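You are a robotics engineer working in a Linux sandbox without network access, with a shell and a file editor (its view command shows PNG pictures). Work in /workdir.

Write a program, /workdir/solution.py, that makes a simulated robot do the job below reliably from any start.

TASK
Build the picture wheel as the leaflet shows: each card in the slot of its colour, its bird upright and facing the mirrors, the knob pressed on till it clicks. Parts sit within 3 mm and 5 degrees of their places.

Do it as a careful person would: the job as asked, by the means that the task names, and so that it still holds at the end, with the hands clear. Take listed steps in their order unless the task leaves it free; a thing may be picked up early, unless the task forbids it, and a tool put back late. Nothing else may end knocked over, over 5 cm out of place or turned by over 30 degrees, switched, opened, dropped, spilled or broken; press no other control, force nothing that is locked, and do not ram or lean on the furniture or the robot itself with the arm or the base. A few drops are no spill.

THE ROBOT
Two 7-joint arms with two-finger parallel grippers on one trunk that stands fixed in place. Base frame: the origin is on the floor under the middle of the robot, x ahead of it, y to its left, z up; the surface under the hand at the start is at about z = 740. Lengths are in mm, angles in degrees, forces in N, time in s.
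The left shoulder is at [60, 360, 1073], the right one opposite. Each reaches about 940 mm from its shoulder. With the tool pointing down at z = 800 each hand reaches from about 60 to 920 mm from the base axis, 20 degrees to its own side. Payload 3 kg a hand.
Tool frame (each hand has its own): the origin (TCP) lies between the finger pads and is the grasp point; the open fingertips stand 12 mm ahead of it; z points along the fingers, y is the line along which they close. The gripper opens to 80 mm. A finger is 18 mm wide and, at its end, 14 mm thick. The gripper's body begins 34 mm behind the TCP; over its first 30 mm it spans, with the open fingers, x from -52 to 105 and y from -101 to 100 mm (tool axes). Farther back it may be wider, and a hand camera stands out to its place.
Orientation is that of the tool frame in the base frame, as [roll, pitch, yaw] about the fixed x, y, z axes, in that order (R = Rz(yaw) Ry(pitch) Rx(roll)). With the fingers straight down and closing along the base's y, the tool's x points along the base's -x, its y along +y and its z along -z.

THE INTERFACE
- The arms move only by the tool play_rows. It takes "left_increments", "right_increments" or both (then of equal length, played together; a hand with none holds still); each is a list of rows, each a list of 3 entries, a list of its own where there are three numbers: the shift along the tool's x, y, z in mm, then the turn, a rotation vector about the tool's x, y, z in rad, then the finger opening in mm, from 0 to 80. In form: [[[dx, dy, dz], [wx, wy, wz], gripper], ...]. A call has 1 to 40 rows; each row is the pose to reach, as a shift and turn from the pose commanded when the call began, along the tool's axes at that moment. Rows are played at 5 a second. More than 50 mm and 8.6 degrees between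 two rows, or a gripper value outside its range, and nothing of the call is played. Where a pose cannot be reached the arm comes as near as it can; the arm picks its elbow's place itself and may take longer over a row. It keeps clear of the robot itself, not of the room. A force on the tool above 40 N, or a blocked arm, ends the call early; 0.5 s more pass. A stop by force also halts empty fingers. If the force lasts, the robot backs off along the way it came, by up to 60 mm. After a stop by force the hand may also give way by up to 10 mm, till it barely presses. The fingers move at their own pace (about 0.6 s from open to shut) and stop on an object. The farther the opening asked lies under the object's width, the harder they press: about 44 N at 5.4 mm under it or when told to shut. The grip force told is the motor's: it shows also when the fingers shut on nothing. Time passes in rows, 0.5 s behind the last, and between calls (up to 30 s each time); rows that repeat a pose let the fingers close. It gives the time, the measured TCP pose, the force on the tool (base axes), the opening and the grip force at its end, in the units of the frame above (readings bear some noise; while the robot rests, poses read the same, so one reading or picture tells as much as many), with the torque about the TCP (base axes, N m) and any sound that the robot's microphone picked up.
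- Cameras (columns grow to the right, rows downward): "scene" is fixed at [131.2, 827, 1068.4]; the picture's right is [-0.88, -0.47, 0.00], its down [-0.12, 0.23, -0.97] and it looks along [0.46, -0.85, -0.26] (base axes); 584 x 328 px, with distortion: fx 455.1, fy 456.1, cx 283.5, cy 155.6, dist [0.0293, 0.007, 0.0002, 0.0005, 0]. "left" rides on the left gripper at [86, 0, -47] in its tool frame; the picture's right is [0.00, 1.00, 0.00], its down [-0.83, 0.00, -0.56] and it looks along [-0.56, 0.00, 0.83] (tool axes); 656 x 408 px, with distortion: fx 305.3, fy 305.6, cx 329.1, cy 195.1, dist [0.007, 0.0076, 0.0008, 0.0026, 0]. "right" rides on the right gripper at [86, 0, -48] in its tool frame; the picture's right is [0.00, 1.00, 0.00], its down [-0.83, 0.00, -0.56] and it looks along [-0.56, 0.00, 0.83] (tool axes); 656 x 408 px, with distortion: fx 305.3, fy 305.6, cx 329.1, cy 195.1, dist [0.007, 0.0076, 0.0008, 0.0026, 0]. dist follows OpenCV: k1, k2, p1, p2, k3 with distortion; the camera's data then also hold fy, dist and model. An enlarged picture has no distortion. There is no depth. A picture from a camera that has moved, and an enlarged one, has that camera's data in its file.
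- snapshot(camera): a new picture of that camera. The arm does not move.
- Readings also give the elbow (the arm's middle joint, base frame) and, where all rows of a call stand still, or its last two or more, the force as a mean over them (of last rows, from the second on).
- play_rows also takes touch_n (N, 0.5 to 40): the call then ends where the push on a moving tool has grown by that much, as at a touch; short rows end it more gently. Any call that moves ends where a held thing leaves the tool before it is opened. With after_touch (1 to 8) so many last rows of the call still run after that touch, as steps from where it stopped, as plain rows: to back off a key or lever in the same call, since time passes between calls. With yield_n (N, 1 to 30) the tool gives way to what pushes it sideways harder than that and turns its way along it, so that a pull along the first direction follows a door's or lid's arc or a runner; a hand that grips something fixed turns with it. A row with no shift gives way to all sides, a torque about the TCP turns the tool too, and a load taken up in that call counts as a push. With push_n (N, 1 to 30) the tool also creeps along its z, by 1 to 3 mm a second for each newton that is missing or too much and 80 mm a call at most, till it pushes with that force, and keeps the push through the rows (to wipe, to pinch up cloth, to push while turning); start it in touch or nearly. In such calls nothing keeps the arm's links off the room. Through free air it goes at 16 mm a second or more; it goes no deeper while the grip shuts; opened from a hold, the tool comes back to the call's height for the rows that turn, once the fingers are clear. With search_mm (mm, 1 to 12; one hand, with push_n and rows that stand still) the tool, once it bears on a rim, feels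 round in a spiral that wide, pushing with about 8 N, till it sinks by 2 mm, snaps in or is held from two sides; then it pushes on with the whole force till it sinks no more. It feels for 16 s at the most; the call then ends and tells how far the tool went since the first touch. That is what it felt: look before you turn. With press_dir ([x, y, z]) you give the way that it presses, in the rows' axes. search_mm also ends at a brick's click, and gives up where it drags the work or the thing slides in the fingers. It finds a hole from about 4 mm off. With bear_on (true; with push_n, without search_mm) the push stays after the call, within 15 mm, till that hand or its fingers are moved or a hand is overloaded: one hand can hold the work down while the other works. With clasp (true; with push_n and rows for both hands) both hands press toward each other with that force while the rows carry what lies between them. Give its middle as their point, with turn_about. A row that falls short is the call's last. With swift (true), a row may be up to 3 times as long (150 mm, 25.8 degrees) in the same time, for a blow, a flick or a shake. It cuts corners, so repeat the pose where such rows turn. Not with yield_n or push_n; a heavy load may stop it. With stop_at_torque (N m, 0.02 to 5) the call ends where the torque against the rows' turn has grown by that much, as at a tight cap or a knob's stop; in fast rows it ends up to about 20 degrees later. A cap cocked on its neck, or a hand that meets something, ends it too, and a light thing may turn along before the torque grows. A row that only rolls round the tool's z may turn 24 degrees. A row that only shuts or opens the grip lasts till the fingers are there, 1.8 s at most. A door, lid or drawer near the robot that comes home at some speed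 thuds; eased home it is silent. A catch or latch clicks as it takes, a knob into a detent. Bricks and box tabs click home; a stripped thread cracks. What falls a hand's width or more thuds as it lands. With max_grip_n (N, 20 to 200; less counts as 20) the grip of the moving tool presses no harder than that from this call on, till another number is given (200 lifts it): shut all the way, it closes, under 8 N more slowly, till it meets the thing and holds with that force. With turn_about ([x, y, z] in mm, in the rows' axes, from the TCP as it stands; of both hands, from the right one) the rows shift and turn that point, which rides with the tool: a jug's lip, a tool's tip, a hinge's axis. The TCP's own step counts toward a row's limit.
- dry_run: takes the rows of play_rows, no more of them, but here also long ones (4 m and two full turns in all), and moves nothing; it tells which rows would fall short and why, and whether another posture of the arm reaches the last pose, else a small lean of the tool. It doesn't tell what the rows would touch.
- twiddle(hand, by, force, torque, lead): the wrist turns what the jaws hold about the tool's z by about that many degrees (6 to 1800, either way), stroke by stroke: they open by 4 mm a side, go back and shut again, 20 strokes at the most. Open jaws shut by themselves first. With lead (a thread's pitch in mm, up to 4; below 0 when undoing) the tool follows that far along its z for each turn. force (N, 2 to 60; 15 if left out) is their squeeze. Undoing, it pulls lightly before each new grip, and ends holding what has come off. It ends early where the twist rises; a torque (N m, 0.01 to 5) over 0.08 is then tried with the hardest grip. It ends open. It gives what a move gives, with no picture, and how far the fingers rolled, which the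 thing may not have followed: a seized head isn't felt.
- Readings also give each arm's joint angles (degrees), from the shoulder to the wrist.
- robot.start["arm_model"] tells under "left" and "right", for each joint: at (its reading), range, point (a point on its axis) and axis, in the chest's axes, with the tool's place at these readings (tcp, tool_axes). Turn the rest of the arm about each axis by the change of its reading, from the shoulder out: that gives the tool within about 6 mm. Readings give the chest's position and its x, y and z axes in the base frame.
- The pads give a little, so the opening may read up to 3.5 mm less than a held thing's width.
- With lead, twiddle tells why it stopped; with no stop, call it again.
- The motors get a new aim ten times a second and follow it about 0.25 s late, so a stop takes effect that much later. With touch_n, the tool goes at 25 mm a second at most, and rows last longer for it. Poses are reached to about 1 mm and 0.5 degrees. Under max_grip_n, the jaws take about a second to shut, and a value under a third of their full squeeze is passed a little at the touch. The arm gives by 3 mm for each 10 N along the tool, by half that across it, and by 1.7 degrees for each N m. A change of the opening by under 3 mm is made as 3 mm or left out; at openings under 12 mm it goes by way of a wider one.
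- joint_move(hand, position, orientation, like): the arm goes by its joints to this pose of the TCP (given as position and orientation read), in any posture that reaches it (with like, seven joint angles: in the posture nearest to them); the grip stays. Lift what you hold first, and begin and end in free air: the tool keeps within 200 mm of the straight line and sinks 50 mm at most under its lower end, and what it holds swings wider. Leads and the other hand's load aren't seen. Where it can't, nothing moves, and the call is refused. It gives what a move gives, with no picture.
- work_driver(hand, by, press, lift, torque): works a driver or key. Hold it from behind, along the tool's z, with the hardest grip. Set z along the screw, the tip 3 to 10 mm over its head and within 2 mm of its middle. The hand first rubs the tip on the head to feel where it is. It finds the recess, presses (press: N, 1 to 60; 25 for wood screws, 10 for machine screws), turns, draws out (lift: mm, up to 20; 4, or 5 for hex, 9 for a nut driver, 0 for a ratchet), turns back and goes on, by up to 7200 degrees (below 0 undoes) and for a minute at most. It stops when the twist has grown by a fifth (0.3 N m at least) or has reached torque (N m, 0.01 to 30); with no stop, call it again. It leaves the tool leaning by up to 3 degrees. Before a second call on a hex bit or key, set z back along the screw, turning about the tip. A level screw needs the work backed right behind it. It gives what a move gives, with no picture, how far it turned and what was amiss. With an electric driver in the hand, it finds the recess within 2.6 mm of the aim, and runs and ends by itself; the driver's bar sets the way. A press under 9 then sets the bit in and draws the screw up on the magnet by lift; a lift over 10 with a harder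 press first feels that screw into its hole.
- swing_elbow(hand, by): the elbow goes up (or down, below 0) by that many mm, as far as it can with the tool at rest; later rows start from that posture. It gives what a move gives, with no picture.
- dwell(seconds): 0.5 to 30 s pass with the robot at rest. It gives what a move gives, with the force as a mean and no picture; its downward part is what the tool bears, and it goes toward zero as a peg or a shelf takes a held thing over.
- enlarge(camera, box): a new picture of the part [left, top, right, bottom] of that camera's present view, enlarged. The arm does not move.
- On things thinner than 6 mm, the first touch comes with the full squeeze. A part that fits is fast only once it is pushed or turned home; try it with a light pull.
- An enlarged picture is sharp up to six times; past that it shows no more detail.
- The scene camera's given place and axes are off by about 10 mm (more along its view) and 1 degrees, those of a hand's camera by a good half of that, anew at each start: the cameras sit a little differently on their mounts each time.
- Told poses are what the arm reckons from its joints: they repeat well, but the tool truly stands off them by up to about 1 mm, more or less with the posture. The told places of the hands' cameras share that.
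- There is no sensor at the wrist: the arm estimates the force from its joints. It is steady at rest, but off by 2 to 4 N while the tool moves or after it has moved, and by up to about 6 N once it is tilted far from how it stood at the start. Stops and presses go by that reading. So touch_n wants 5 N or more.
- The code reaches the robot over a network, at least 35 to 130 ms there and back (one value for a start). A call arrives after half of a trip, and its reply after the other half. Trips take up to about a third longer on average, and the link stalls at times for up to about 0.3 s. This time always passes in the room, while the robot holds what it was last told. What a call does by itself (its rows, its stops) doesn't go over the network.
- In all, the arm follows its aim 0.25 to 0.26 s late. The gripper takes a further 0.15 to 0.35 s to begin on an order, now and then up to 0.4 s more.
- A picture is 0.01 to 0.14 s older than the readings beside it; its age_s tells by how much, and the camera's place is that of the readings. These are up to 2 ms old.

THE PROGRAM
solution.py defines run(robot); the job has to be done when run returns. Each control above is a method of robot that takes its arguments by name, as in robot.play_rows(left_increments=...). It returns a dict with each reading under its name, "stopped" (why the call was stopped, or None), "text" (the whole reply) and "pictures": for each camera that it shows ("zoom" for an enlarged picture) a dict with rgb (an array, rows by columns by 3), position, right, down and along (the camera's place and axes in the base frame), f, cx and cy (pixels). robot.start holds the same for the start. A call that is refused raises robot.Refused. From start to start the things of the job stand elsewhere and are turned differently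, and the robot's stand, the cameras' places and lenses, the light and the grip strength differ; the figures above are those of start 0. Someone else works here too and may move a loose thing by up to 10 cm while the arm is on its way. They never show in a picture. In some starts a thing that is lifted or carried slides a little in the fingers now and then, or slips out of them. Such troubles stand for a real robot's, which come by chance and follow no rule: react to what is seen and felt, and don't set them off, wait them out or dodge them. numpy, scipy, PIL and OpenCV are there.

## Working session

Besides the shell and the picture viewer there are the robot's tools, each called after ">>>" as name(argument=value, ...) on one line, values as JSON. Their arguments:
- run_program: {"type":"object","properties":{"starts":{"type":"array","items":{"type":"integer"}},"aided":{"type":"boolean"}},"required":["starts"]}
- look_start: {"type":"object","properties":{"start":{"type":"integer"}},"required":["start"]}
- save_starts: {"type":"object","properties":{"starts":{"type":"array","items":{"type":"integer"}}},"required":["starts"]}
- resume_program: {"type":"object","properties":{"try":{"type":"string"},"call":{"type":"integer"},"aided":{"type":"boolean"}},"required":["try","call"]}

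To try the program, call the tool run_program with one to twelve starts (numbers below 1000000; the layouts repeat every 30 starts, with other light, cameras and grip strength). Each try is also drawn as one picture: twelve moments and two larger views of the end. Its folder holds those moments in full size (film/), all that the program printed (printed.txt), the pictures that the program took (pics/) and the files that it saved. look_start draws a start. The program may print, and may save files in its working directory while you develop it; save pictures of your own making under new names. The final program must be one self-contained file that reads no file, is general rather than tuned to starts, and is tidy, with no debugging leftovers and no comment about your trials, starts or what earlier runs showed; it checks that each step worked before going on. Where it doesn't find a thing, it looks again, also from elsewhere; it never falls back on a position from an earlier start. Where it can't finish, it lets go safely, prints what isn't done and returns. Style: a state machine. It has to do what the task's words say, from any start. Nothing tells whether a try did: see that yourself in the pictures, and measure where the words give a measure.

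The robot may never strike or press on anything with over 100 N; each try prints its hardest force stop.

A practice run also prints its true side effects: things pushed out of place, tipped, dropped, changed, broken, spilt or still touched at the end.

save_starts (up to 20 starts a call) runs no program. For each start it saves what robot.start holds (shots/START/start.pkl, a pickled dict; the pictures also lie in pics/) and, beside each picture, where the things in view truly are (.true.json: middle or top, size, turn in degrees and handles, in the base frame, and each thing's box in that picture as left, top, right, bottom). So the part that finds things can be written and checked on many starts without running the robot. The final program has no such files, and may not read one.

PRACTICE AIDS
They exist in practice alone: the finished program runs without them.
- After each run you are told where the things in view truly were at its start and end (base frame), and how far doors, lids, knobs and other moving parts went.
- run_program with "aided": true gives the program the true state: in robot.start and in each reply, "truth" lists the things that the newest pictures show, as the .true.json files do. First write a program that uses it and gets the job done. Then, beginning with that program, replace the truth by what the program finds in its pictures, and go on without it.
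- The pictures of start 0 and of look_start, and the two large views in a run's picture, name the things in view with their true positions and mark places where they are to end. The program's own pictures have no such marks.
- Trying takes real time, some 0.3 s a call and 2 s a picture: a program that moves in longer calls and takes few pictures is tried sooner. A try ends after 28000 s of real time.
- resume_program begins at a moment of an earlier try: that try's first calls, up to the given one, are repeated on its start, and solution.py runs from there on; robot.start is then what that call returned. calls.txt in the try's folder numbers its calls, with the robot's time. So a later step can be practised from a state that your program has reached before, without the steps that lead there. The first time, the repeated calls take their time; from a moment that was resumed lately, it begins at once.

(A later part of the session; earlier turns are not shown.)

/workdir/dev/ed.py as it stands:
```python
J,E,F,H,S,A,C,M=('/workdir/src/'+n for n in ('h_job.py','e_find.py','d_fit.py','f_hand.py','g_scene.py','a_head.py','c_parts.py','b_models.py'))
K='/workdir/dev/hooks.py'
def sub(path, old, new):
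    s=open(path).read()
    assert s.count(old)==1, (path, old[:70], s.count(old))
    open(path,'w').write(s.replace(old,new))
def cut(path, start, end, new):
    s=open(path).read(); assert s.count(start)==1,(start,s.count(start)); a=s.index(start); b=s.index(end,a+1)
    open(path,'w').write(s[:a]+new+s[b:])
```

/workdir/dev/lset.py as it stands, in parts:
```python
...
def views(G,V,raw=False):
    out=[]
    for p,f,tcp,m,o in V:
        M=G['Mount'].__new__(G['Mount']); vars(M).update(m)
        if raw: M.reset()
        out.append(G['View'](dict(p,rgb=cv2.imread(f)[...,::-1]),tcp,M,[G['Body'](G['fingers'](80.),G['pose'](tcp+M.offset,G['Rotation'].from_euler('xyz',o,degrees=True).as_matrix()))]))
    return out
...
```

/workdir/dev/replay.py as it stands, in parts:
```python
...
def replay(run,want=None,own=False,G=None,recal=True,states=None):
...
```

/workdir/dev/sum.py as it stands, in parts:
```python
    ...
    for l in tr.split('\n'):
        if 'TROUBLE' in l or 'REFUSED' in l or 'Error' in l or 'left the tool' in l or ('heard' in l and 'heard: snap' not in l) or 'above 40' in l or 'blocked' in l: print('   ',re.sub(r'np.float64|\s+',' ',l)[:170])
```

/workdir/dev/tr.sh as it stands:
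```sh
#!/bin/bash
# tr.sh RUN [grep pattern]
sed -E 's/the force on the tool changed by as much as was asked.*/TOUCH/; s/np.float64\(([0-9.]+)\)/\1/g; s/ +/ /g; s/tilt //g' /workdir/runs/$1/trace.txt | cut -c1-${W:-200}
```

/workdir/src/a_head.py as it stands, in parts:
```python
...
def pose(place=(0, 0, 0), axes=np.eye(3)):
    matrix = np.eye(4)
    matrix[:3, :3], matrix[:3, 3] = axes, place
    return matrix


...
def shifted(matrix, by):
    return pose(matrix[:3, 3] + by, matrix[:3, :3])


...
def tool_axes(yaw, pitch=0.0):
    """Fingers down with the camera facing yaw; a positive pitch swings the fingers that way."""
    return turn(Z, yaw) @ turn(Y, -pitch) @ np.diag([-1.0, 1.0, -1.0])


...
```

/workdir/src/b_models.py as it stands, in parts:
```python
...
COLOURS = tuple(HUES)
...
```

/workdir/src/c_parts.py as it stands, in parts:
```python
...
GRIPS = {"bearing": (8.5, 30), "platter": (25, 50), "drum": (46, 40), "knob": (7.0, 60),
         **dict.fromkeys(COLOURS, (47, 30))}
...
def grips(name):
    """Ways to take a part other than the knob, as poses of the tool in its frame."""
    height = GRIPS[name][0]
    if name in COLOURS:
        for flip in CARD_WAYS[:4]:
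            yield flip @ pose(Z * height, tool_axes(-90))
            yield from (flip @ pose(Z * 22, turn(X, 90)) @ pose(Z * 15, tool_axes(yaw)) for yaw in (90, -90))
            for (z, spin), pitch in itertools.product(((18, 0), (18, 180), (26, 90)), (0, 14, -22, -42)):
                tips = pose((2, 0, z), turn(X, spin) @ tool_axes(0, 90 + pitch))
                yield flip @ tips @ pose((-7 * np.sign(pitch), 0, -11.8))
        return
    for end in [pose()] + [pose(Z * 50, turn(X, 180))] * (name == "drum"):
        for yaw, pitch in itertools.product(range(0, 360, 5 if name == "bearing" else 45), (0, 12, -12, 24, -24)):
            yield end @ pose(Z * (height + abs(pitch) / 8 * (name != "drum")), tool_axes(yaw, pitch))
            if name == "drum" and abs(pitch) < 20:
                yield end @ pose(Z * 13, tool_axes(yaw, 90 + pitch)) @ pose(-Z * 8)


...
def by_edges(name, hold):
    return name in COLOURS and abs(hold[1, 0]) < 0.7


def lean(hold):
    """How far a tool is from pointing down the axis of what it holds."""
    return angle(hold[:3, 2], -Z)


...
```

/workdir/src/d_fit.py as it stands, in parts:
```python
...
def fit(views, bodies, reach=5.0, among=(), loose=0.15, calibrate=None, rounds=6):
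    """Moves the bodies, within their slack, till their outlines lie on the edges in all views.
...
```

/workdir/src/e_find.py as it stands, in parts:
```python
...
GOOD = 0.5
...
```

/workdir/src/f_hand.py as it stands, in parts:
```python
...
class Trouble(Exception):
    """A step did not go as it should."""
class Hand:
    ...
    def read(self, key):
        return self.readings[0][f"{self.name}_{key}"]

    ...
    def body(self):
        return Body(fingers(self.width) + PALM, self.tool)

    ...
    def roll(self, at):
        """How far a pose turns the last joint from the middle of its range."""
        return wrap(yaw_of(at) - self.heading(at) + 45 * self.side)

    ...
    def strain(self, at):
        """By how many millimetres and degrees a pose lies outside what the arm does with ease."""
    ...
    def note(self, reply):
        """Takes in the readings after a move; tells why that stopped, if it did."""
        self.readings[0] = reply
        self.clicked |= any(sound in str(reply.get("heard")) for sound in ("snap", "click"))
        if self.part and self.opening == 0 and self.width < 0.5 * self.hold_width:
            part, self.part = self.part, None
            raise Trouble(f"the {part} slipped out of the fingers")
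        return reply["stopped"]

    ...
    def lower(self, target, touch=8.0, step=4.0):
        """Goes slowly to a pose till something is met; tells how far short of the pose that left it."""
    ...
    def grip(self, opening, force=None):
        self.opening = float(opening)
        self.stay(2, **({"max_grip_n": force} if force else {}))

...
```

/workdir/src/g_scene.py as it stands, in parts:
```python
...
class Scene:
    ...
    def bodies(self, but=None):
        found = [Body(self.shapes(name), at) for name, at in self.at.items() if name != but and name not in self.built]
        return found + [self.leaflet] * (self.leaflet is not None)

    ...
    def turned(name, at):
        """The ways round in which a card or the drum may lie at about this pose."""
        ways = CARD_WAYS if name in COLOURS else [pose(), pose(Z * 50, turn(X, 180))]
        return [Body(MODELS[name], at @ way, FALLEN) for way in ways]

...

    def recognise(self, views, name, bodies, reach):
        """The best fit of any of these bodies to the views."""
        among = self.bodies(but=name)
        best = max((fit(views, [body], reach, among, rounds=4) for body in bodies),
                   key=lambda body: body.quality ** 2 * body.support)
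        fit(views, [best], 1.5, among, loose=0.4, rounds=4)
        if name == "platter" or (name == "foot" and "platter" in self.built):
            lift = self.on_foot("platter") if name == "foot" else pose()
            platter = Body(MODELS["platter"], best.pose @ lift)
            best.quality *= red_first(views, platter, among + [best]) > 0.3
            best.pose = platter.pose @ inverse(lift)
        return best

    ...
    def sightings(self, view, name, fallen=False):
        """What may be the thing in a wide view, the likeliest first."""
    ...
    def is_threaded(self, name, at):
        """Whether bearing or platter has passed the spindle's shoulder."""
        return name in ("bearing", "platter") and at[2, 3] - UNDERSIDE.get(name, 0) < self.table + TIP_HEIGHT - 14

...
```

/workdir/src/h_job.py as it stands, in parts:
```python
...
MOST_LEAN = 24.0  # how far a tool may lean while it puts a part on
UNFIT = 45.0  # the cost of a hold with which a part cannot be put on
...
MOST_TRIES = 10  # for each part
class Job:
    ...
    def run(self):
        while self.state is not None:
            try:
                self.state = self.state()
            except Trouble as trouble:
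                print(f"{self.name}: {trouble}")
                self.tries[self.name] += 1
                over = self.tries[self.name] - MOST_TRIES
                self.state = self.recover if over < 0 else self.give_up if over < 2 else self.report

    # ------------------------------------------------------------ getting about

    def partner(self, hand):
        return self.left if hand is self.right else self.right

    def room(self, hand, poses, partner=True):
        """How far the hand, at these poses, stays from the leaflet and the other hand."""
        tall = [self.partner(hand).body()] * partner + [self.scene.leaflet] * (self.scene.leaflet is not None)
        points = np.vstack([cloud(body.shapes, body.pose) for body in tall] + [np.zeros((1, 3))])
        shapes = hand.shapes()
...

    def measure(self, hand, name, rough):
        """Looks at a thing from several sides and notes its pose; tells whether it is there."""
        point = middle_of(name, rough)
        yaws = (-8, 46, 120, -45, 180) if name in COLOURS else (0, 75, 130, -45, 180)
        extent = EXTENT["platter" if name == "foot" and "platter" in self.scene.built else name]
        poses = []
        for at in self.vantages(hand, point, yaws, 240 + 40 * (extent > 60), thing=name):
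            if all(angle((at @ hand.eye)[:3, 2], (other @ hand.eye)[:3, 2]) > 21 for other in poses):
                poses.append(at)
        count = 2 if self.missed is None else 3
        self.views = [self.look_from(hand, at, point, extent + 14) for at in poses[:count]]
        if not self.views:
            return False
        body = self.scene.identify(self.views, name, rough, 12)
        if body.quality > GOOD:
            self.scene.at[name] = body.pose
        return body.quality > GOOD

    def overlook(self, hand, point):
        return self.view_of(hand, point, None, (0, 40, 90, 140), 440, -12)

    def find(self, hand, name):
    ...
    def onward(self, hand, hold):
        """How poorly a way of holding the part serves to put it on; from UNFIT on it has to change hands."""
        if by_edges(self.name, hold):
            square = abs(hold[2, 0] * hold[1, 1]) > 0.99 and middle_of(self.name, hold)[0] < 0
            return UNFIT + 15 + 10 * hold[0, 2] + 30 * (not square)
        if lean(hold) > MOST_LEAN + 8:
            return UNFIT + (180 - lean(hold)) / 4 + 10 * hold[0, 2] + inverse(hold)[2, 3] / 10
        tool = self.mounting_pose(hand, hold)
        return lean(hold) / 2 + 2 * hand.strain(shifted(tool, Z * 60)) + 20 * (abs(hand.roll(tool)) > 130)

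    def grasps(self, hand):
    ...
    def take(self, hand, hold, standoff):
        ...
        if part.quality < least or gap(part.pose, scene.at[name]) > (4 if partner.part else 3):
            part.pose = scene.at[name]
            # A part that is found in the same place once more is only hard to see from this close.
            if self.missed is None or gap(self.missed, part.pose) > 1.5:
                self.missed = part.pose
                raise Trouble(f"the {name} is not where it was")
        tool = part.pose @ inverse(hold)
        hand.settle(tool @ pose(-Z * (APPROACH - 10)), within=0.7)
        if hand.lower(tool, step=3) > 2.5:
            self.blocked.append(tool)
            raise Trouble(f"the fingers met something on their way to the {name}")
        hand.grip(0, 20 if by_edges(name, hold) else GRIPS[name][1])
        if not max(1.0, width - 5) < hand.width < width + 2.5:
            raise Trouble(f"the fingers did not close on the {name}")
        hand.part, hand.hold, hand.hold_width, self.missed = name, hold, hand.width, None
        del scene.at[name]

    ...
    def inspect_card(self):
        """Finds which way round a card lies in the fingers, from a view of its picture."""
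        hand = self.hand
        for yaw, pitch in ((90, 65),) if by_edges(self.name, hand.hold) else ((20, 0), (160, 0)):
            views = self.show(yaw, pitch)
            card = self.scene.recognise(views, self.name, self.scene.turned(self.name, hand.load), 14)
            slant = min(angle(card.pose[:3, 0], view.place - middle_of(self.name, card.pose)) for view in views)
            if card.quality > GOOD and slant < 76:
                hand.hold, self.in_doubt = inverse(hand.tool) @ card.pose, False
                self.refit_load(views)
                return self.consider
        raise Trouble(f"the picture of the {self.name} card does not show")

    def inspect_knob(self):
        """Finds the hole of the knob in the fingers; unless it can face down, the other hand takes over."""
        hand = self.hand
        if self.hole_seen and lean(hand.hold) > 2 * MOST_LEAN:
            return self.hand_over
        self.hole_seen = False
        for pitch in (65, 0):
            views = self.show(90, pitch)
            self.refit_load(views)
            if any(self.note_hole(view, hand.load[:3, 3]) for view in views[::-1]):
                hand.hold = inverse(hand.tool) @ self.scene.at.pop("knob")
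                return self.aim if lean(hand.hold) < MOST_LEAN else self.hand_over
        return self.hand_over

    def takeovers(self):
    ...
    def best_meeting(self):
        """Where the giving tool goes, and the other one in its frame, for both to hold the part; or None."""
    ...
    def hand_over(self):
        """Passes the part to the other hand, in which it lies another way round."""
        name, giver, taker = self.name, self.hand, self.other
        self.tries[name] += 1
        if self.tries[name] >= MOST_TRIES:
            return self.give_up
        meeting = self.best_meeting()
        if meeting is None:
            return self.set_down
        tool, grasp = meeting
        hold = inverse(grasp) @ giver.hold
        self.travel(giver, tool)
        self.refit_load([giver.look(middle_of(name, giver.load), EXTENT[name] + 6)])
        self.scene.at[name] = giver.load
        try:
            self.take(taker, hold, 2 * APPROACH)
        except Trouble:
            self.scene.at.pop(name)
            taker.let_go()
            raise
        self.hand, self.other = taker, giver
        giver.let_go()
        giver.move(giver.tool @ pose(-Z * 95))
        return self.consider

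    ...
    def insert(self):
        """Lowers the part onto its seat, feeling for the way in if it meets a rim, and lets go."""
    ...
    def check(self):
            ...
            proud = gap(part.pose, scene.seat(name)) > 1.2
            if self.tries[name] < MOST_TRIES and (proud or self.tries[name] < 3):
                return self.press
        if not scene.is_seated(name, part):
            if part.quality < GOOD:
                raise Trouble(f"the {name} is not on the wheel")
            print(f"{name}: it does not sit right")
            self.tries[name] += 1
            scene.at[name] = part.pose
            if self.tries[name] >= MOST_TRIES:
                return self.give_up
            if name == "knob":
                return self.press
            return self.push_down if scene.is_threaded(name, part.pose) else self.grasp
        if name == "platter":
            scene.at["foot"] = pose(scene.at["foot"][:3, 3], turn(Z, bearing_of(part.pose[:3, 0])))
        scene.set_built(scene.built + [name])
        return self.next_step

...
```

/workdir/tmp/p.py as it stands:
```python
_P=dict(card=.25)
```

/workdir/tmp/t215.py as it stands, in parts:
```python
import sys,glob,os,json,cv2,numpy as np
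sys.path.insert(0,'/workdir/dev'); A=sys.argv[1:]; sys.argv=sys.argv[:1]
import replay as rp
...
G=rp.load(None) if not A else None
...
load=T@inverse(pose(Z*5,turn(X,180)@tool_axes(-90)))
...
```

View /workdir/tmp/a.png

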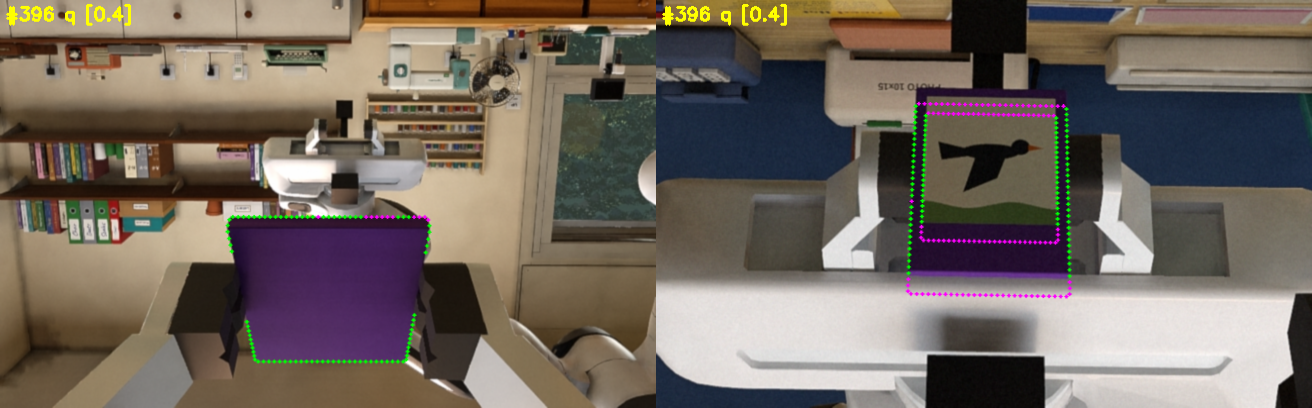

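```bash
cd /workdir && cp -r src src_bak8 && cat > tmp/e25.py <<'E'
import sys; sys.path.insert(0,'/workdir/dev')
from ed import *
sub(S,'''    def recognise(self, views, name, bodies, reach):
        """The best fit of any of these bodies to the views."""
        among = self.bodies(but=name)
        best = max((fit(views, [body], reach, among, rounds=4) for body in bodies),
                   key=lambda body: body.quality ** 2 * body.support)
        fit(views, [best], 1.5, among, loose=0.4, rounds=4)
''','''    def recognise(self, views, name, bodies, reach, loose=0.15):
        """The best fit of any of these bodies to the views."""
        among = self.bodies(but=name)
        best = max((fit(views, [body], reach, among, loose, rounds=4) for body in bodies),
                   key=lambda body: body.quality ** 2 * body.support)
        fit(views, [best], max(1.5, 4 * np.max(loose)), among, np.maximum(loose, 0.4), rounds=4)
''')
sub(J,'''            card = self.scene.recognise(views, self.name, self.scene.turned(self.name, hand.load), 14)
''','''            card = self.scene.recognise(views, self.name, self.scene.turned(self.name, hand.load), 14, (0.1, 1.5))
''')
E
python tmp/e25.py && cat > tmp/t402.py <<'E'
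import sys,numpy as np,pickle,glob,re
sys.path.insert(0,'/workdir/dev'); sys.argv=sys.argv[:1]
import replay as rp
import io,contextlib
for RUN in sorted(glob.glob('/workdir/runs/0[34]*_start*')):
    try: tr=open(RUN+'/trace.txt').read()
    except OSError: continue
    if RUN<'/workdir/runs/032': continue
    for n in re.findall(r'\[inspect_card \w+\] #(\d+)',tr)[:4]:
        buf=io.StringIO()
        try:
            with contextlib.redirect_stdout(buf): G=rp.replay(RUN,[int(n)+1])
        except Exception as e: print(RUN[-12:],n,'ERR',repr(e)[:60]); continue
        j=G['_JOB']; h=j.hand; t=G['_TRUTH'].get(j.name+' bird card')
        out=[l.strip()[:100] for l in buf.getvalue().split('\n')[1:] if l.strip()]
        print(RUN[-12:],n,j.name,'tilt %.0f/%s'%(G['angle'](h.load[:3,2],G['Z']),t and t[0]['tilt']),'dyaw %.0f'%G['wrap'](G['bearing_of'](h.load[:3,0])-t[0]['yaw']+90),out)
E
timeout 550 python tmp/t402.py 2>&1 | tail -40 | cut -c1-190; python tmp/t215.py 2>&1 | grep -A1 inspect
```

```text
/032_start69 328 blue tilt 1/1 dyaw 0 ['load moved 0.1 hold [-0.3  1.  45.9] lean 1.1 REL [1.3 0.8 1.2] q [0.93]']
/032_start74 180 yellow tilt 0/0 dyaw 0 ['load moved 0.1 hold [-2.   0.1 47.2] lean 0.7 REL [ 1.5  0.4 -0.6] q [0.96]']
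033_start101 213 yellow tilt 155/156 dyaw 180 ['load moved 0.1 hold [-34.8  -0.1  11.6] lean 90.2 REL [-0.2  2.   0.7] q [0.98]']
033_start102 257 green tilt 1/1 dyaw 1 ['load moved 0.1 hold [-2.6  0.1 47.7] lean 0.5 REL [ 1.2 -0.  -0.9] q [0.95]']
033_start102 348 blue tilt 1/1 dyaw 0 ['load moved 0.1 hold [ 0.2  0.1 46.3] lean 0.5 REL [ 0.8  0.5 -0.1] q [0.93]']
/033_start91 269 yellow tilt 25/24 dyaw 0 ['load moved 0.1 hold [17.3  0.1 11.8] lean 89.8 REL [-0.1  1.5  0.7] q [0.99]']
/033_start91 330 green tilt 156/156 dyaw 180 ['elbow left [26.1, -29.8, -41.1, 146.1, -22.6, 59.2, 0.8] -> [-16.6, -22.6, -0.4, 147.0, -0.2, 55.5, ', 'load moved 0.1 hold [-34.6  -0.4   8.5]
034_start120 181 orange tilt 0/0 dyaw -0 ['load moved 0.1 hold [-1.3  0.1 46.9] lean 0.5 REL [ 0.1  0.6 -1. ] q [0.96]']
034_start147 161 red tilt 1/0 dyaw 1 ['load moved 0.3 hold [-0.1  0.1 46.3] lean 0.4 REL [ 0.4  0.3 -0.9] q [0.97]']
035_start156 211 yellow tilt 25/24 dyaw -0 ['load moved 0.2 hold [17.9  0.  11.1] lean 89.9 REL [0.4 1.1 1.3] q [1.0]']
035_start156 402 pink tilt 1/1 dyaw 1 ['load moved 0.1 hold [-2.1  0.1 48.2] lean 0.3 REL [ 0.9  1.  -1.3] q [1.0]']
035_start164 190 orange tilt 0/0 dyaw -0 ['load moved 0.2 hold [-2.7 -0.  46.8] lean 0.1 REL [ 3.2  0.  -0.2] q [0.97]']
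035_start164 338 blue tilt 1/0 dyaw 0 ['load moved 0.2 hold [-2.6 -0.  47.2] lean 0.5 REL [ 1.7  0.3 -0.4] q [0.95]']
035_start164 376 purple tilt 0/0 dyaw 1 ['load moved 0.2 hold [-2.4  0.1 47.7] lean 0.4 REL [ 2.6  0.5 -1.1] q [0.95]']
035_start166 162 red tilt 25/25 dyaw 0 ['load moved 0.1 hold [17.3  0.  11.1] lean 90.2 REL [ 0.  -1.6  1.5] q [1.0]']
045_start401 327 yellow tilt 0/0 dyaw 0 ['load moved 0.1 hold [-5.6  0.3 44.6] lean 0.2 REL [ 2.3  0.5 -0.5] q [1.0]']
045_start402 318 blue tilt 0/0 dyaw 0 ['load moved 0.1 hold [-2.8  0.  47.7] lean 0.1 REL [ 1.8  0.6 -0.3] q [0.87]']
045_start402 393 purple tilt 155/155 dyaw 180 ['load moved 3.2 hold [-34.   -0.1  12. ] lean 90.0 REL [-1.1  0.9  2.7] q [0.96]']
045_start402 396 purple tilt 155/155 dyaw -180 ['load moved 3.4 hold [-34.1  -0.2  12. ] lean 90.0 REL [-1.3  1.4  2. ] q [0.95]']
045_start402 399 purple tilt 155/156 dyaw 180 ['load moved 3.2 hold [-34.   -0.1  12. ] lean 89.9 REL [-1.5  0.6  2.1] q [0.97]']
045_start406 288 blue tilt 1/1 dyaw 0 ['load moved 0.2 hold [-2.7 -0.1 47.7] lean 0.7 REL [ 0.9  1.  -0.9] q [0.95]']
045_start407 166 red tilt 28/27 dyaw 0 ['load moved 0.1 hold [17.5 -0.1 12.7] lean 92.9 REL [0.2 1.8 1.1] q [0.84]']
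045_start407 348 blue tilt 0/0 dyaw 1 ['load moved 0.1 hold [-1.   0.2 44.3] lean 0.0 REL [ 1.1  0.9 -0.3] q [0.79]']
045_start408 241 teal tilt 0/81 dyaw -9 ['#242 right [572.9, -199.3, 933.1] F [-0.3, -1.3, 0.3] w 0.0 heard: thud | stopped in row 10 (right h', 'TROUBLE the teal slipped out of the fingers 
045_start408 369 teal tilt 152/152 dyaw 180 ['load moved 0.1 hold [-33.6  -0.2  14.6] lean 87.0 REL [-0.4  1.7  1.3] q [0.91]']
045_start425 141 red tilt 0/0 dyaw -0 ['load moved 0.1 hold [-0.6  0.6 48. ] lean 0.2 REL [ 1.1  1.  -0.2] q [0.99]']
045_start425 255 teal tilt 1/0 dyaw 0 ['load moved 0.2 hold [-1.6  0.6 47. ] lean 0.4 REL [ 0.9  0.4 -0.7] q [0.98]']
inspect q 0.97 259 [ 515.7 -118.7  919.2] z [ 9.4  3.4 -0.5] x [-3.5  9.4 -0. ]
hold z [-1.   0.   0.1]
```

```bash
cd /workdir && grep -h -A1 "left the tool" runs/0[2-4]*/trace.txt | grep -v '^--' | sed -E 's/np.float64//g; s/F \[[^]]*\]//; s/; the commanded.*//; s/stopped in row [0-9]+ //' | cut -c1-120 | paste - - | cut -c1-200 | head -40
```

```text
  #103 right [579.2, -115.5, 914.9]  w 0.0 (right hand): the held thing left the tool	  TROUBLE the drum slipped out of the fingers #103 q [0.84]
  #122 right [516.6, -44.3, 922.5]  w 0.0 heard: thud | (right hand): the held thing left the tool	  TROUBLE the drum slipped out of the fingers #122 q [0.93]
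  #372 right [473.0, -118.5, 935.7]  w 0.0 heard: thud | (right hand): the held thing left the tool	  TROUBLE the knob slipped out of the fingers #372 q [0.89]
  #393 right [505.8, -99.6, 909.8]  w 0.0 heard: thud | (right hand): the held thing left the tool	  TROUBLE the knob slipped out of the fingers #393 q [0.92]
  #316 right [462.7, -242.1, 820.2]  w 0.0 (right hand): the held thing left the tool	  TROUBLE the blue slipped out of the fingers #316 q [0.31]
  #168 right [683.6, -301.2, 821.6]  w 0.0 (right hand): the held thing left the tool	  TROUBLE the yellow slipped out of the fingers #168 q [0.92]
  #244 right [570.1, -129.7, 820.5]  w 0.0 (right hand): the held thing left the tool	  TROUBLE the green slipped out of the fingers #244 q [0.77]
  #329 right [644.5, -159.3, 919.7]  w 0.0 heard: thud | (right hand): the held thing left the tool	  TROUBLE the blue slipped out of the fingers #329 q [0.86]
  #229 right [630.7, -173.8, 919.7]  w 0.0 heard: thud | (right hand): the held thing left the tool	  TROUBLE the yellow slipped out of the fingers #229 q [0.88]
  #311 right [592.4, -104.2, 919.5]  w 0.0 heard: thud | (right hand): the held thing left the tool	  TROUBLE the green slipped out of the fingers #311 q [0.89]
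  #90 left [467.0, 197.0, 896.8]  w 0.0 heard: thud | (left hand): the held thing left the tool	  TROUBLE the platter slipped out of the fingers #90 q [0.85]
  #112 right [571.6, -112.2, 919.0]  w 17.6 (right hand): the held thing left the tool	  TROUBLE the drum slipped out of the fingers #112 q [0.78]
  #149 right [430.1, -186.4, 819.1]  w 0.0 (right hand): the held thing left the tool	  TROUBLE the red slipped out of the fingers #149 q [0.92]
  #75 left [623.2, 212.3, 796.8]  w 0.0 (left hand): the held thing left the tool	  TROUBLE the platter slipped out of the fingers #75 q [0.87]
  #192 right [581.3, -299.7, 919.8]  w 0.0 heard: thud | (right hand): the held thing left the tool	  TROUBLE the yellow slipped out of the fingers #192 q [0.96]
  #103 right [784.1, -97.1, 924.7]  w 3.0 heard: thud | (right hand): the held thing left the tool	  TROUBLE the drum slipped out of the fingers #103 q [0.8]
  #178 right [616.2, -244.3, 914.9]  w 0.0 (right hand): the held thing left the tool	  TROUBLE the orange slipped out of the fingers #178 q [0.54]
  #126 right [547.4, -46.1, 921.1]  w 0.0 heard: thud | (right hand): the held thing left the tool	  TROUBLE the red slipped out of the fingers #126 q [0.95]
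  #31 left [414.1, 103.4, 896.7]  w 0.0 heard: thud | (left hand): the held thing left the tool	  TROUBLE the platter slipped out of the fingers #31 q [0.85]
  #105 right [540.2, -22.4, 811.2]  w 25.2 (right hand): the held thing left the tool	  TROUBLE the drum slipped out of the fingers #105 q [0.83]
  #73 left [488.5, 206.1, 898.0]  w 0.0 heard: thud | (left hand): the held thing left the tool	  TROUBLE the platter slipped out of the fingers #73 q [0.9]
  #123 right [538.5, -92.6, 918.9]  w 0.0 (right hand): the held thing left the tool	  TROUBLE the drum slipped out of the fingers #123 q [0.8]
  #49 left [463.7, 339.1, 887.3]  w 0.0 (left hand): the held thing left the tool	  TROUBLE the bearing slipped out of the fingers #49 q [0.89]
  #139 right [673.9, -105.9, 919.2]  w 0.0 (right hand): the held thing left the tool	  TROUBLE the drum slipped out of the fingers #139 q [0.77]
  #244 right [496.5, -419.2, 845.3]  w 29.1 heard: thud | (right hand): the held thing left the tool	  TROUBLE the right hand did not get where it should #244 q [0.96]
  #242 right [572.9, -199.3, 933.1]  w 0.0 heard: thud | (right hand): the held thing left the tool	  TROUBLE the teal slipped out of the fingers #242 q [0.93]
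  #128 right [494.8, -177.4, 812.3]  w 0.0 (right hand): the held thing left the tool	  LANDED ([498.0, -177.0, 774.0], 8, -89.0)
```

```bash
cd /workdir && cat > tmp/e26.py <<'E'
import sys; sys.path.insert(0,'/workdir/dev')
from ed import *
sub(H,'''        if self.part and self.opening == 0 and self.width < 0.5 * self.hold_width:
''','''        empty = self.width < 0.5 * self.hold_width or "left the tool" in str(reply["stopped"])
        if self.part and self.opening == 0 and empty:
''')
sub(J,'''        if hand.lower(tool, step=3) > 2.5:
            self.blocked.append(tool)
            raise Trouble(f"the fingers met something on their way to the {name}")
        hand.grip(0, 20 if by_edges(name, hold) else GRIPS[name][1])
''','''        # For the edges of a card that lies flat, the fingertips go down till they touch what it lies on.
        step, allowed, force = (1.5, 5.5, 20) if by_edges(name, hold) else (3, 2.5, GRIPS[name][1])
        if hand.lower(tool, step=step) > allowed:
            self.blocked.append(tool)
            raise Trouble(f"the fingers met something on their way to the {name}")
        hand.grip(0, force)
''')
sub(J,'''    def measure(self, hand, name, rough):
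        """Looks at a thing from several sides and notes its pose; tells whether it is there."""
''','''    def measure(self, hand, name, rough, or_nearby=True):
        """Looks at a thing from several sides and notes its pose; tells whether it is there."""
''')
sub(J,'''            self.scene.at[name] = body.pose
        return body.quality > GOOD

''','''            self.scene.at[name] = body.pose
            return True
        nearby = self.scene.sightings(self.views[0], name, fallen=True) if or_nearby else []
        return any(seen.quality > GOOD and self.measure(hand, name, seen.pose, False) for seen in nearby[:1])

''')
sub(J,'''    # ------------------------------------------------------------ getting about
''','''    def spend_try(self, state):
        """Counts a try for the part in work, and leads on to a state unless the tries are used up."""
        self.tries[self.name] += 1
        return state if self.tries[self.name] < MOST_TRIES else self.give_up

    # ------------------------------------------------------------ getting about
''')
sub(J,'''            self.tries[self.name] += 1
            return self.set_down if self.tries[self.name] < MOST_TRIES else self.give_up
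        if self.name in COLOURS and self.in_doubt:
            return self.inspect_card
        return self.aim if self.onward(self.hand, self.hand.hold) < UNFIT else self.hand_over
''','''            return self.spend_try(self.set_down)
        if self.name in COLOURS and self.in_doubt:
            return self.inspect_card
        return self.aim if self.onward(self.hand, self.hand.hold) < UNFIT else self.spend_try(self.hand_over)
''')
sub(J,'''        raise Trouble(f"the picture of the {self.name} card does not show")
''','''        print(f"{self.name}: its picture does not show")
        return self.spend_try(self.set_down)
''')
sub(J,'''        if self.hole_seen and lean(hand.hold) > 2 * MOST_LEAN:
            return self.hand_over
''','''        if self.hole_seen and lean(hand.hold) > 2 * MOST_LEAN:
            return self.spend_try(self.hand_over)
''')
sub(J,'''                return self.aim if lean(hand.hold) < MOST_LEAN else self.hand_over
        return self.hand_over
''','''                return self.aim if lean(hand.hold) < MOST_LEAN else self.spend_try(self.hand_over)
        return self.spend_try(self.hand_over)
''')
sub(J,'''        self.tries[name] += 1
        if self.tries[name] >= MOST_TRIES:
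            return self.give_up
        meeting = self.best_meeting()
''','''        meeting = self.best_meeting()
''')
sub(J,'''            self.tries[name] += 1
            scene.at[name] = part.pose
            if self.tries[name] >= MOST_TRIES:
                return self.give_up
            if name == "knob":
                return self.press
            return self.push_down if scene.is_threaded(name, part.pose) else self.grasp
''','''            scene.at[name] = part.pose
            if name == "knob":
                return self.spend_try(self.press)
            return self.spend_try(self.push_down if scene.is_threaded(name, part.pose) else self.grasp)
''')
sub(C,'''            yield flip @ pose(Z * height, tool_axes(-90))
''','''            yield flip @ pose(Z * height, tool_axes(-90))
            yield from (flip @ pose(Z * height, tool_axes(yaw, pitch)) for yaw in (90, -90) for pitch in (22, -22))
''')
sub(J,'''        return lean(hold) / 2 + 2 * hand.strain(shifted(tool, Z * 60)) + 20 * (abs(hand.roll(tool)) > 130)
''','''        slant = lean(hold) * (1.4 if self.name in COLOURS else 0.5)
        return slant + 2 * hand.strain(shifted(tool, Z * 60)) + 20 * (abs(hand.roll(tool)) > 130)
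''')
E
python tmp/e26.py; grep -n "def tool_axes" -A6 src/a_head.py; cat dev/build.py | cut -c1-200
```

```text
87:def tool_axes(yaw, pitch=0.0):
88-    """Fingers down with the camera facing yaw; a positive pitch swings the fingers that way."""
89-    return turn(Z, yaw) @ turn(Y, -pitch) @ np.diag([-1.0, 1.0, -1.0])
90-
91-
92-def yaw_of(tool):
93-    """The yaw that the tool has once it is swung upright the shortest way."""
"""build.py [final] [RUN@CALL[@state] ...] [extra.py]"""
import sys,glob,re,pickle,base64
s=''.join(open(f).read() if i==0 else '\n'+open(f).read() for i,f in enumerate(sorted(glob.glob('/workdir/src/*.py'))))
s=re.sub(r'\n{4,}','\n\n\n',s).rstrip()+'\n'
if 'final' not in sys.argv: s+=open('/workdir/dev/hooks.py').read()
def resume_text(run,call,state=None):
    snap=[x for x in pickle.load(open(f'/workdir/runs/{run}/snaps.pkl','rb')) if x[0]==call and state in (None,x[1])][-1]
    L=pickle.load(open(f'/workdir/runs/{run}/rec.pkl','rb'))
    last=[{k:v for k,v in e[2].items() if k.startswith(('left_','right_'))} for e in L[:call+1] if isinstance(e[2],dict) and 'left_position' in e[2]][-1]
    print('resume at',snap[:2])
    clock=[e[2]['clock'] for e in L[:call+1] if isinstance(e[2],dict) and 'clock' in e[2]][-1]
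    return '\nimport base64\n_RESUMES.append(_pk.loads(base64.b64decode(%r)))\n'%base64.b64encode(pickle.dumps((snap,last,clock)))
if __name__=='__main__':
    A=sys.argv[1:]
    for a in A:
        if '@' in a:
            f=a.split('@'); s+=resume_text(f[0],int(f[1]),f[2] if len(f)>2 else None)
    for a in A:
        if a.endswith('.py'): s+=open(a).read()
    open('/workdir/solution.py','w').write(s); compile(s,'solution.py','exec'); print(len(s.split('\n')),'lines')
```

```bash
cd /workdir; python dev/build.py 045_start403@136@locate 045_start407@405@locate 045_start402@393@inspect_card; tail -22 dev/hooks.py | cut -c1-220
```

```text
resume at (136, 'locate')
resume at (405, 'locate')
resume at (393, 'inspect_card')
2086 lines
for _m in 'survey locate grasp inspect_card inspect_knob set_down aim insert check turn_wheel review recover give_up finish press hand_over push_down'.split():
    if hasattr(Job, _m): _state(_m)
_RESUMES = []
def _pick(robot):
    global _RESUME, _RESUMED_READING
    if _RESUMES: _RESUME, _RESUMED_READING, _ = min(_RESUMES, key=lambda e: abs(e[2] - robot.start['clock']))
def run(robot):
    global _JOB
    _pick(robot)
    rec = _Rec(robot); t0 = _time.process_time()
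    try:
        if globals().get('_RESUME'):
            _JOB = _restore(rec, _RESUME[2]); _JOB.state = getattr(_JOB, _RESUME[1]); _JOB.run()
        else:
            _JOB = Job(rec); _JOB.run()
    except Exception as e:
        if globals().get('_LIVE'): raise
        _say(_tb.format_exc()); print(_tb.format_exc()[-600:])
    finally:
        if not globals().get('_LIVE'):
            _pk.dump(_LOG, open('rec.pkl', 'wb')); _pk.dump(_SNAPS, open('snaps.pkl', 'wb')); open('trace.txt', 'w').write('\n'.join(_OUT) + '\n')
            print('calls', len(_LOG), 'clock', rec.clock, 'cpu %.0f' % (_time.process_time() - t0))
```

>>> resume_program(try="045_start407", call=405, aided=true)

```text
start 407: the program ran to its end; ended at 808 s after 88 calls; force stops 0; side effects: none; picture: runs/046_start407/film.png
truly, at the start (base frame, mm): walnut wheel foot middle [514.0, -75.0, 799.0], turned -170.0 degrees; brass bearing middle [412.0, 233.0, 753.0], turned -72.0 degrees; slotted platter middle [575.0, 242.0, 762.0], turned -47.0 degrees; mirror drum middle [650.0, -353.0, 779.0], turned 90.0 degrees; red bird card middle [517.0, -295.0, 774.0], turned -95.0 degrees; orange bird card middle [442.0, -343.0, 774.0], turned -95.0 degrees; yellow bird card middle [507.0, -402.0, 774.0], turned -95.0 degrees; green bird card middle [452.0, -235.0, 774.0], turned -95.0 degrees; teal bird card middle [438.0, -396.0, 774.0], turned -95.0 degrees; blue bird card middle [512.0, -349.0, 774.0], turned -95.0 degrees; purple bird card middle [447.0, -289.0, 774.0], turned -95.0 degrees; pink bird card middle [521.0, -241.0, 774.0], turned -95.0 degrees; ball knob middle [573.0, -375.0, 759.0], turned 78.0 degrees; bird card board middle [539.0, -324.0,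 748.0], turned -95.0 degrees
truly, at the end (base frame, mm): walnut wheel foot middle [514.0, -75.0, 799.0], turned -170.0 degrees; brass bearing middle [513.0, -75.0, 775.0], turned 13.0 degrees; slotted platter middle [514.0, -75.0, 794.0], turned -157.0 degrees; mirror drum middle [513.0, -75.0, 817.0], turned -68.0 degrees; red bird card middle [541.0, -139.0, 812.0], turned -157.0 degrees; orange bird card middle [488.0, -140.0, 812.0], turned 158.0 degrees; yellow bird card middle [449.0, -103.0, 812.0], turned 113.0 degrees; green bird card middle [449.0, -49.0, 812.0], turned 68.0 degrees; teal bird card middle [486.0, -11.0, 812.0], turned 23.0 degrees; blue bird card middle [540.0, -10.0, 812.0], turned -22.0 degrees; purple bird card middle [578.0, -48.0, 812.0], turned -67.0 degrees; pink bird card middle [579.0, -101.0, 812.0], turned -112.0 degrees; ball knob middle [514.0, -75.0, 861.0], turned 54.0 degrees; bird card board middle [536.0, -324.0, 748.0], turned -95.0 degrees; platter board middle [540.0, 243.0, 750.0], turned -92.0 degrees
The picture wheel is built.
calls 89 clock 808.1 cpu 17
```

>>> resume_program(try="045_start403", call=136, aided=true)

```text
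start 403: the program ran to its end; ended at 762 s after 328 calls; force stops 0; side effects: none; picture: runs/047_start403/film.png
truly, at the start (base frame, mm): walnut wheel foot middle [514.0, -46.0, 799.0], turned -90.0 degrees; brass bearing middle [529.0, 385.0, 753.0], turned -38.0 degrees; slotted platter middle [681.0, 290.0, 762.0], turned -52.0 degrees; mirror drum middle [651.0, -169.0, 779.0], turned 100.0 degrees; red bird card middle [596.0, -219.0, 774.0], turned -92.0 degrees; orange bird card middle [524.0, -271.0, 774.0], turned -92.0 degrees; yellow bird card middle [592.0, -327.0, 774.0], turned -92.0 degrees; green bird card middle [528.0, -163.0, 774.0], turned -92.0 degrees; teal bird card middle [523.0, -325.0, 774.0], turned -92.0 degrees; blue bird card middle [594.0, -273.0, 774.0], turned -92.0 degrees; purple bird card middle [526.0, -217.0, 774.0], turned -92.0 degrees; pink bird card middle [597.0, -165.0, 774.0], turned -92.0 degrees; ball knob middle [774.0, -253.0, 751.0], turned -87.0 degrees; bird card board middle [620.0, -247.0, 748.0], turned -92.0 degrees; platter board middle [647.0, 294.0, 750.0], turned -97.0 degrees
truly, at the end (base frame, mm): walnut wheel foot middle [513.0, -43.0, 799.0], turned -89.0 degrees; brass bearing middle [512.0, -43.0, 775.0], turned 56.0 degrees; slotted platter middle [512.0, -43.0, 794.0], turned -155.0 degrees; mirror drum middle [512.0, -43.0, 817.0], turned -66.0 degrees; red bird card middle [542.0, -106.0, 812.0], turned -155.0 degrees; orange bird card middle [488.0, -109.0, 812.0], turned 160.0 degrees; yellow bird card middle [449.0, -72.0, 812.0], turned 115.0 degrees; green bird card middle [447.0, -19.0, 812.0], turned 70.0 degrees; teal bird card middle [483.0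, 20.0, 812.0], turned 25.0 degrees; blue bird card middle [536.0, 23.0, 812.0], turned -20.0 degrees; purple bird card middle [576.0, -14.0, 812.0], turned -65.0 degrees; pink bird card middle [578.0, -67.0, 812.0], turned -110.0 degrees; ball knob middle [513.0, -43.0, 861.0], turned -124.0 degrees; platter board middle [647.0, 294.0, 750.0], turned -97.0 degrees; bird card board middle [619.0, -247.0, 748.0], turned -92.0 degrees
The picture wheel is built.
calls 329 clock 762.3 cpu 36
```

>>> resume_program(try="045_start402", call=393, aided=true)

```text
start 402: the program ran to its end; ended at 913 s after 167 calls; force stops 1, the hardest at 40 N; side effects: none; picture: runs/048_start402/film.png
truly, at the start (base frame, mm): walnut wheel foot middle [600.0, 43.0, 799.0], turned 116.0 degrees; brass bearing middle [553.0, 306.0, 753.0], turned -86.0 degrees; slotted platter middle [687.0, 314.0, 762.0], turned -42.0 degrees; mirror drum middle [775.0, -154.0, 779.0], turned -110.0 degrees; red bird card middle [645.0, -177.0, 774.0], turned -85.0 degrees; orange bird card middle [580.0, -237.0, 774.0], turned -85.0 degrees; yellow bird card middle [655.0, -284.0, 774.0], turned -85.0 degrees; green bird card middle [570.0, -129.0, 774.0], turned -85.0 degrees; teal bird card middle [585.0, -291.0, 774.0], turned -85.0 degrees; blue bird card middle [650.0, -231.0, 774.0], turned -85.0 degrees; purple bird card middle [575.0, -183.0, 774.0], turned -85.0 degrees; pink bird card middle [640.0, -123.0, 774.0], turned -85.0 degrees; ball knob middle [539.0, -149.0, 759.0], turned -140.0 degrees; platter board middle [652.0, 312.0, 750.0], turned -87.0 degrees; bird card board middle [672.0, -201.0, 748.0], turned -85.0 degrees
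truly, at the end (base frame, mm): walnut wheel foot middle [600.0, 43.0, 799.0], turned 116.0 degrees; brass bearing middle [599.0, 43.0, 775.0], turned -51.0 degrees; slotted platter middle [600.0, 43.0, 794.0], turned -156.0 degrees; mirror drum middle [599.0, 43.0, 817.0], turned 68.0 degrees; red bird card middle [628.0, -20.0, 812.0], turned -156.0 degrees; orange bird card middle [574.0, -22.0, 812.0], turned 159.0 degrees; yellow bird card middle [536.0, 15.0, 812.0], turned 114.0 degrees; green bird card middle [534.0, 68.0, 812.0], turned 68.0 degrees; teal bird card middle [571.0, 107.0, 812.0], turned 24.0 degrees; blue bird card middle [625.0, 109.0, 812.0], turned -21.0 degrees; purple bird card middle [664.0, 71.0, 812.0], turned -66.0 degrees; pink bird card middle [665.0, 18.0, 812.0], turned -111.0 degrees; ball knob middle [600.0, 43.0, 861.0], turned 178.0 degrees; platter board middle [652.0, 312.0, 750.0], turned -87.0 degrees
purple: the purple is not where it was
The picture wheel is built.
calls 168 clock 912.7 cpu 21
```

```bash
cd /workdir; W=150 dev/tr.sh 046_start407 | sed -n '1,22p'; echo; W=150 dev/tr.sh 048_start402 | sed -n '1,40p' | grep -v -E "^\[(recover|next_step)"; ls runs | tail -4
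```

```text
[locate pink] #0 t=0
 elbow right [36.1, 6.2, -33.8, 109.5, 3.7, 64.8, -89.1] -> [3.5, 5.6, 0.0, 109.1, 0.2, 65.4, -86.6]
 measure pink True [ 545.5 -178.8 740.9] ERR [0.5 1.2 0.9] 0/0 dyaw 0.3 q 0.99
[grasp pink] #8 t=664
 grasp at right [ 545.4 -178.7 787.9] yaw 77 lean 22 cost 47
 grasp at left [ 545.4 -178.7 787.9] yaw -103 lean 22 cost 50
 lower left -0.2 F [1.8, 0.5, 0.6]
 took right 3.0 [1.4, 0.6, 0.8] [-0.5, 27.4, 21.3, 134.6, 49.6, 12.4, -107.8]
[inspect_card pink] #14 t=675
 load moved 0.1 hold [15.9 0.2 43.9] lean 22.2 REL [ 1.8 0.4 -0.6] q [0.98]
[aim pink] #17 t=678
 load moved 1.3 hold [16.6 0. 43.2] lean 22.1 REL [ 0.3 0.2 -0.7] q [0.98, 0.84]
[insert pink] #20 t=682
 lower left -0.7 F [0.8, 1.1, 0.8]
 lower left 0.8 F [1.2, 0.1, 0.4]
[check pink] #25 t=691
 at seat pink q 0.95 off [-0.5 -0.3 -0.3] lean 0.3 yaw -0.0 ERR [ 0.5 1.3 -0.9] 0/0 dyaw 0.0
[review pink] #28 t=694
 at seat drum q 0.67 off [-0.8 -0.2 0.3] lean 0.7 yaw -0.7 ERR [ 0.6 1.2 -0.6] 1/0 dyaw 0.3
 at seat red q 0.76 off [ 0.3 -0.7 -0.3] lean 0.2 yaw 0.3 ERR [ 0.8 1. -1.1] 0/0 dyaw 0.3
 at seat orange q 0.81 off [ 0.4 -0.2 -0.2] lean 0.1 yaw 0.4 ERR [ 0.1 1.3 -1.1] 0/0 dyaw 0.4
 at seat yellow q 0.77 off [ 0.2 -0.5 -0.1] lean 0.1 yaw 0.1 ERR [ 0.9 1.2 -1.1] 0/0 dyaw 0.1

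[inspect_card purple] #0 t=0
 load moved 3.1 hold [-34.1 -0.1 12. ] lean 90.0 REL [-0.9 0.6 1.9] q [0.96]
 meeting: giver yaw -257 lean 52, taker yaw -13 lean 52 alpha 90 -> 180
[hand_over purple] #3 t=631
 meeting: giver yaw -257 lean 52, taker yaw -13 lean 52 alpha 90 -> 180
 load moved 0.3 hold [-34.2 -0.1 12.2] lean 89.9 REL [-1.2 1.3 1. ] q [0.94]
 TROUBLE the purple is not where it was #9 q [0.22]
 meeting: giver yaw -257 lean 52, taker yaw -13 lean 52 alpha 90 -> 180
[hand_over purple] #9 t=642
 meeting: giver yaw -257 lean 52, taker yaw -13 lean 52 alpha 90 -> 180
 load moved 0.1 hold [-34.2 -0.1 12.1] lean 89.8 REL [-1.6 0.7 1.3] q [0.98]
 lower left -0.1 F [7.1, 2.4, 0.9]
 took left 2.3 [7.1, 2.4, 1.1] [32.9, 2.0, 9.8, 135.7, 116.4, 17.9, -80.3]
[hand_over purple] #22 t=656
 meeting: giver yaw -120 lean 90, taker yaw -60 lean 90 alpha 180 -> 0
 load moved 2.4 hold [ 2. 0.4 -3.7] lean 175.4 REL [-0.2 0.3 0.5] q [0.86]
 lower left -0.4 F [1.5, -1.6, -1.6]
 took right 3.1 [1.9, -1.3, -2.0] [-100.2, -17.2, 116.0, 143.5, 111.8, 90.3, 2.2]
[aim purple] #34 t=682
 elbow right [-89.2, -2.4, 125.7, 129.6, 2.4, 49.1, 97.1] -> [34.9, 1.4, 1.8, 129.8, -0.3, 48.7, 99.1]
 load moved 1.7 hold [ 1.4 -0.2 46. ] lean 4.1 REL [-1.3 0.1 -0.3] q [0.94, 0.85]
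[insert purple] #42 t=707
 lower left -0.2 F [0.9, -2.1, -1.5]
 lower left 0.7 F [-0.1, -0.9, 1.8]
[check purple] #47 t=716
 at seat purple q 0.93 off [-0.2 -0.1 0.1] lean 0.3 yaw -0.3 ERR [-0.8 2. -1.2] 0/0 dyaw -0.1
[locate pink] #50 t=718
 measure pink True [ 641.5 -121.1 746.5] ERR [ 0.3 1.5 -1.7] 7/8 dyaw 0.4 q 0.95
[grasp pink] #54 t=724
 grasp at right [ 635.7 -121.8 793.1] yaw 95 lean 7 cost 0
 lower left 0.5 F [-0.4, -1.4, -1.0]
 took right 3.1 [2.0, -1.9, 0.0] [11.8, 35.9, 9.9, 115.4, -20.4, 22.0, -57.2]
[aim pink] #60 t=734
 load moved 3.2 hold [-0.6 0.2 43.8] lean 2.1 REL [-0.4 1. -0.9] q [0.9, 0.84]
[insert pink] #63 t=736
 lower left 0.1 F [-0.7, -0.4, 1.2]
 lower left 1.0 F [2.7, -2.1, 0.6]
[check pink] #71 t=748
 at seat pink q 0.88 off [ 0.1 0. -0.1] lean 0.3 yaw -0.1 ERR [ 0.6 1.7 -1.3] 0/0 dyaw -0.3
045_start425
046_start407
047_start403
048_start402
```

```bash
cd /workdir && echo '_P=dict(card=.2,drum=.2)'>tmp/p.py; python dev/build.py tmp/p.py dev/inject.py; python - <<'E'
import re
s=open('/workdir/src/h_job.py').read()+open('/workdir/src/g_scene.py').read()+open('/workdir/src/c_parts.py').read()+open('/workdir/src/f_hand.py').read()
print([l for l in s.split('\n') if len(l)>120])
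E
```

```text
2100 lines
[]
```

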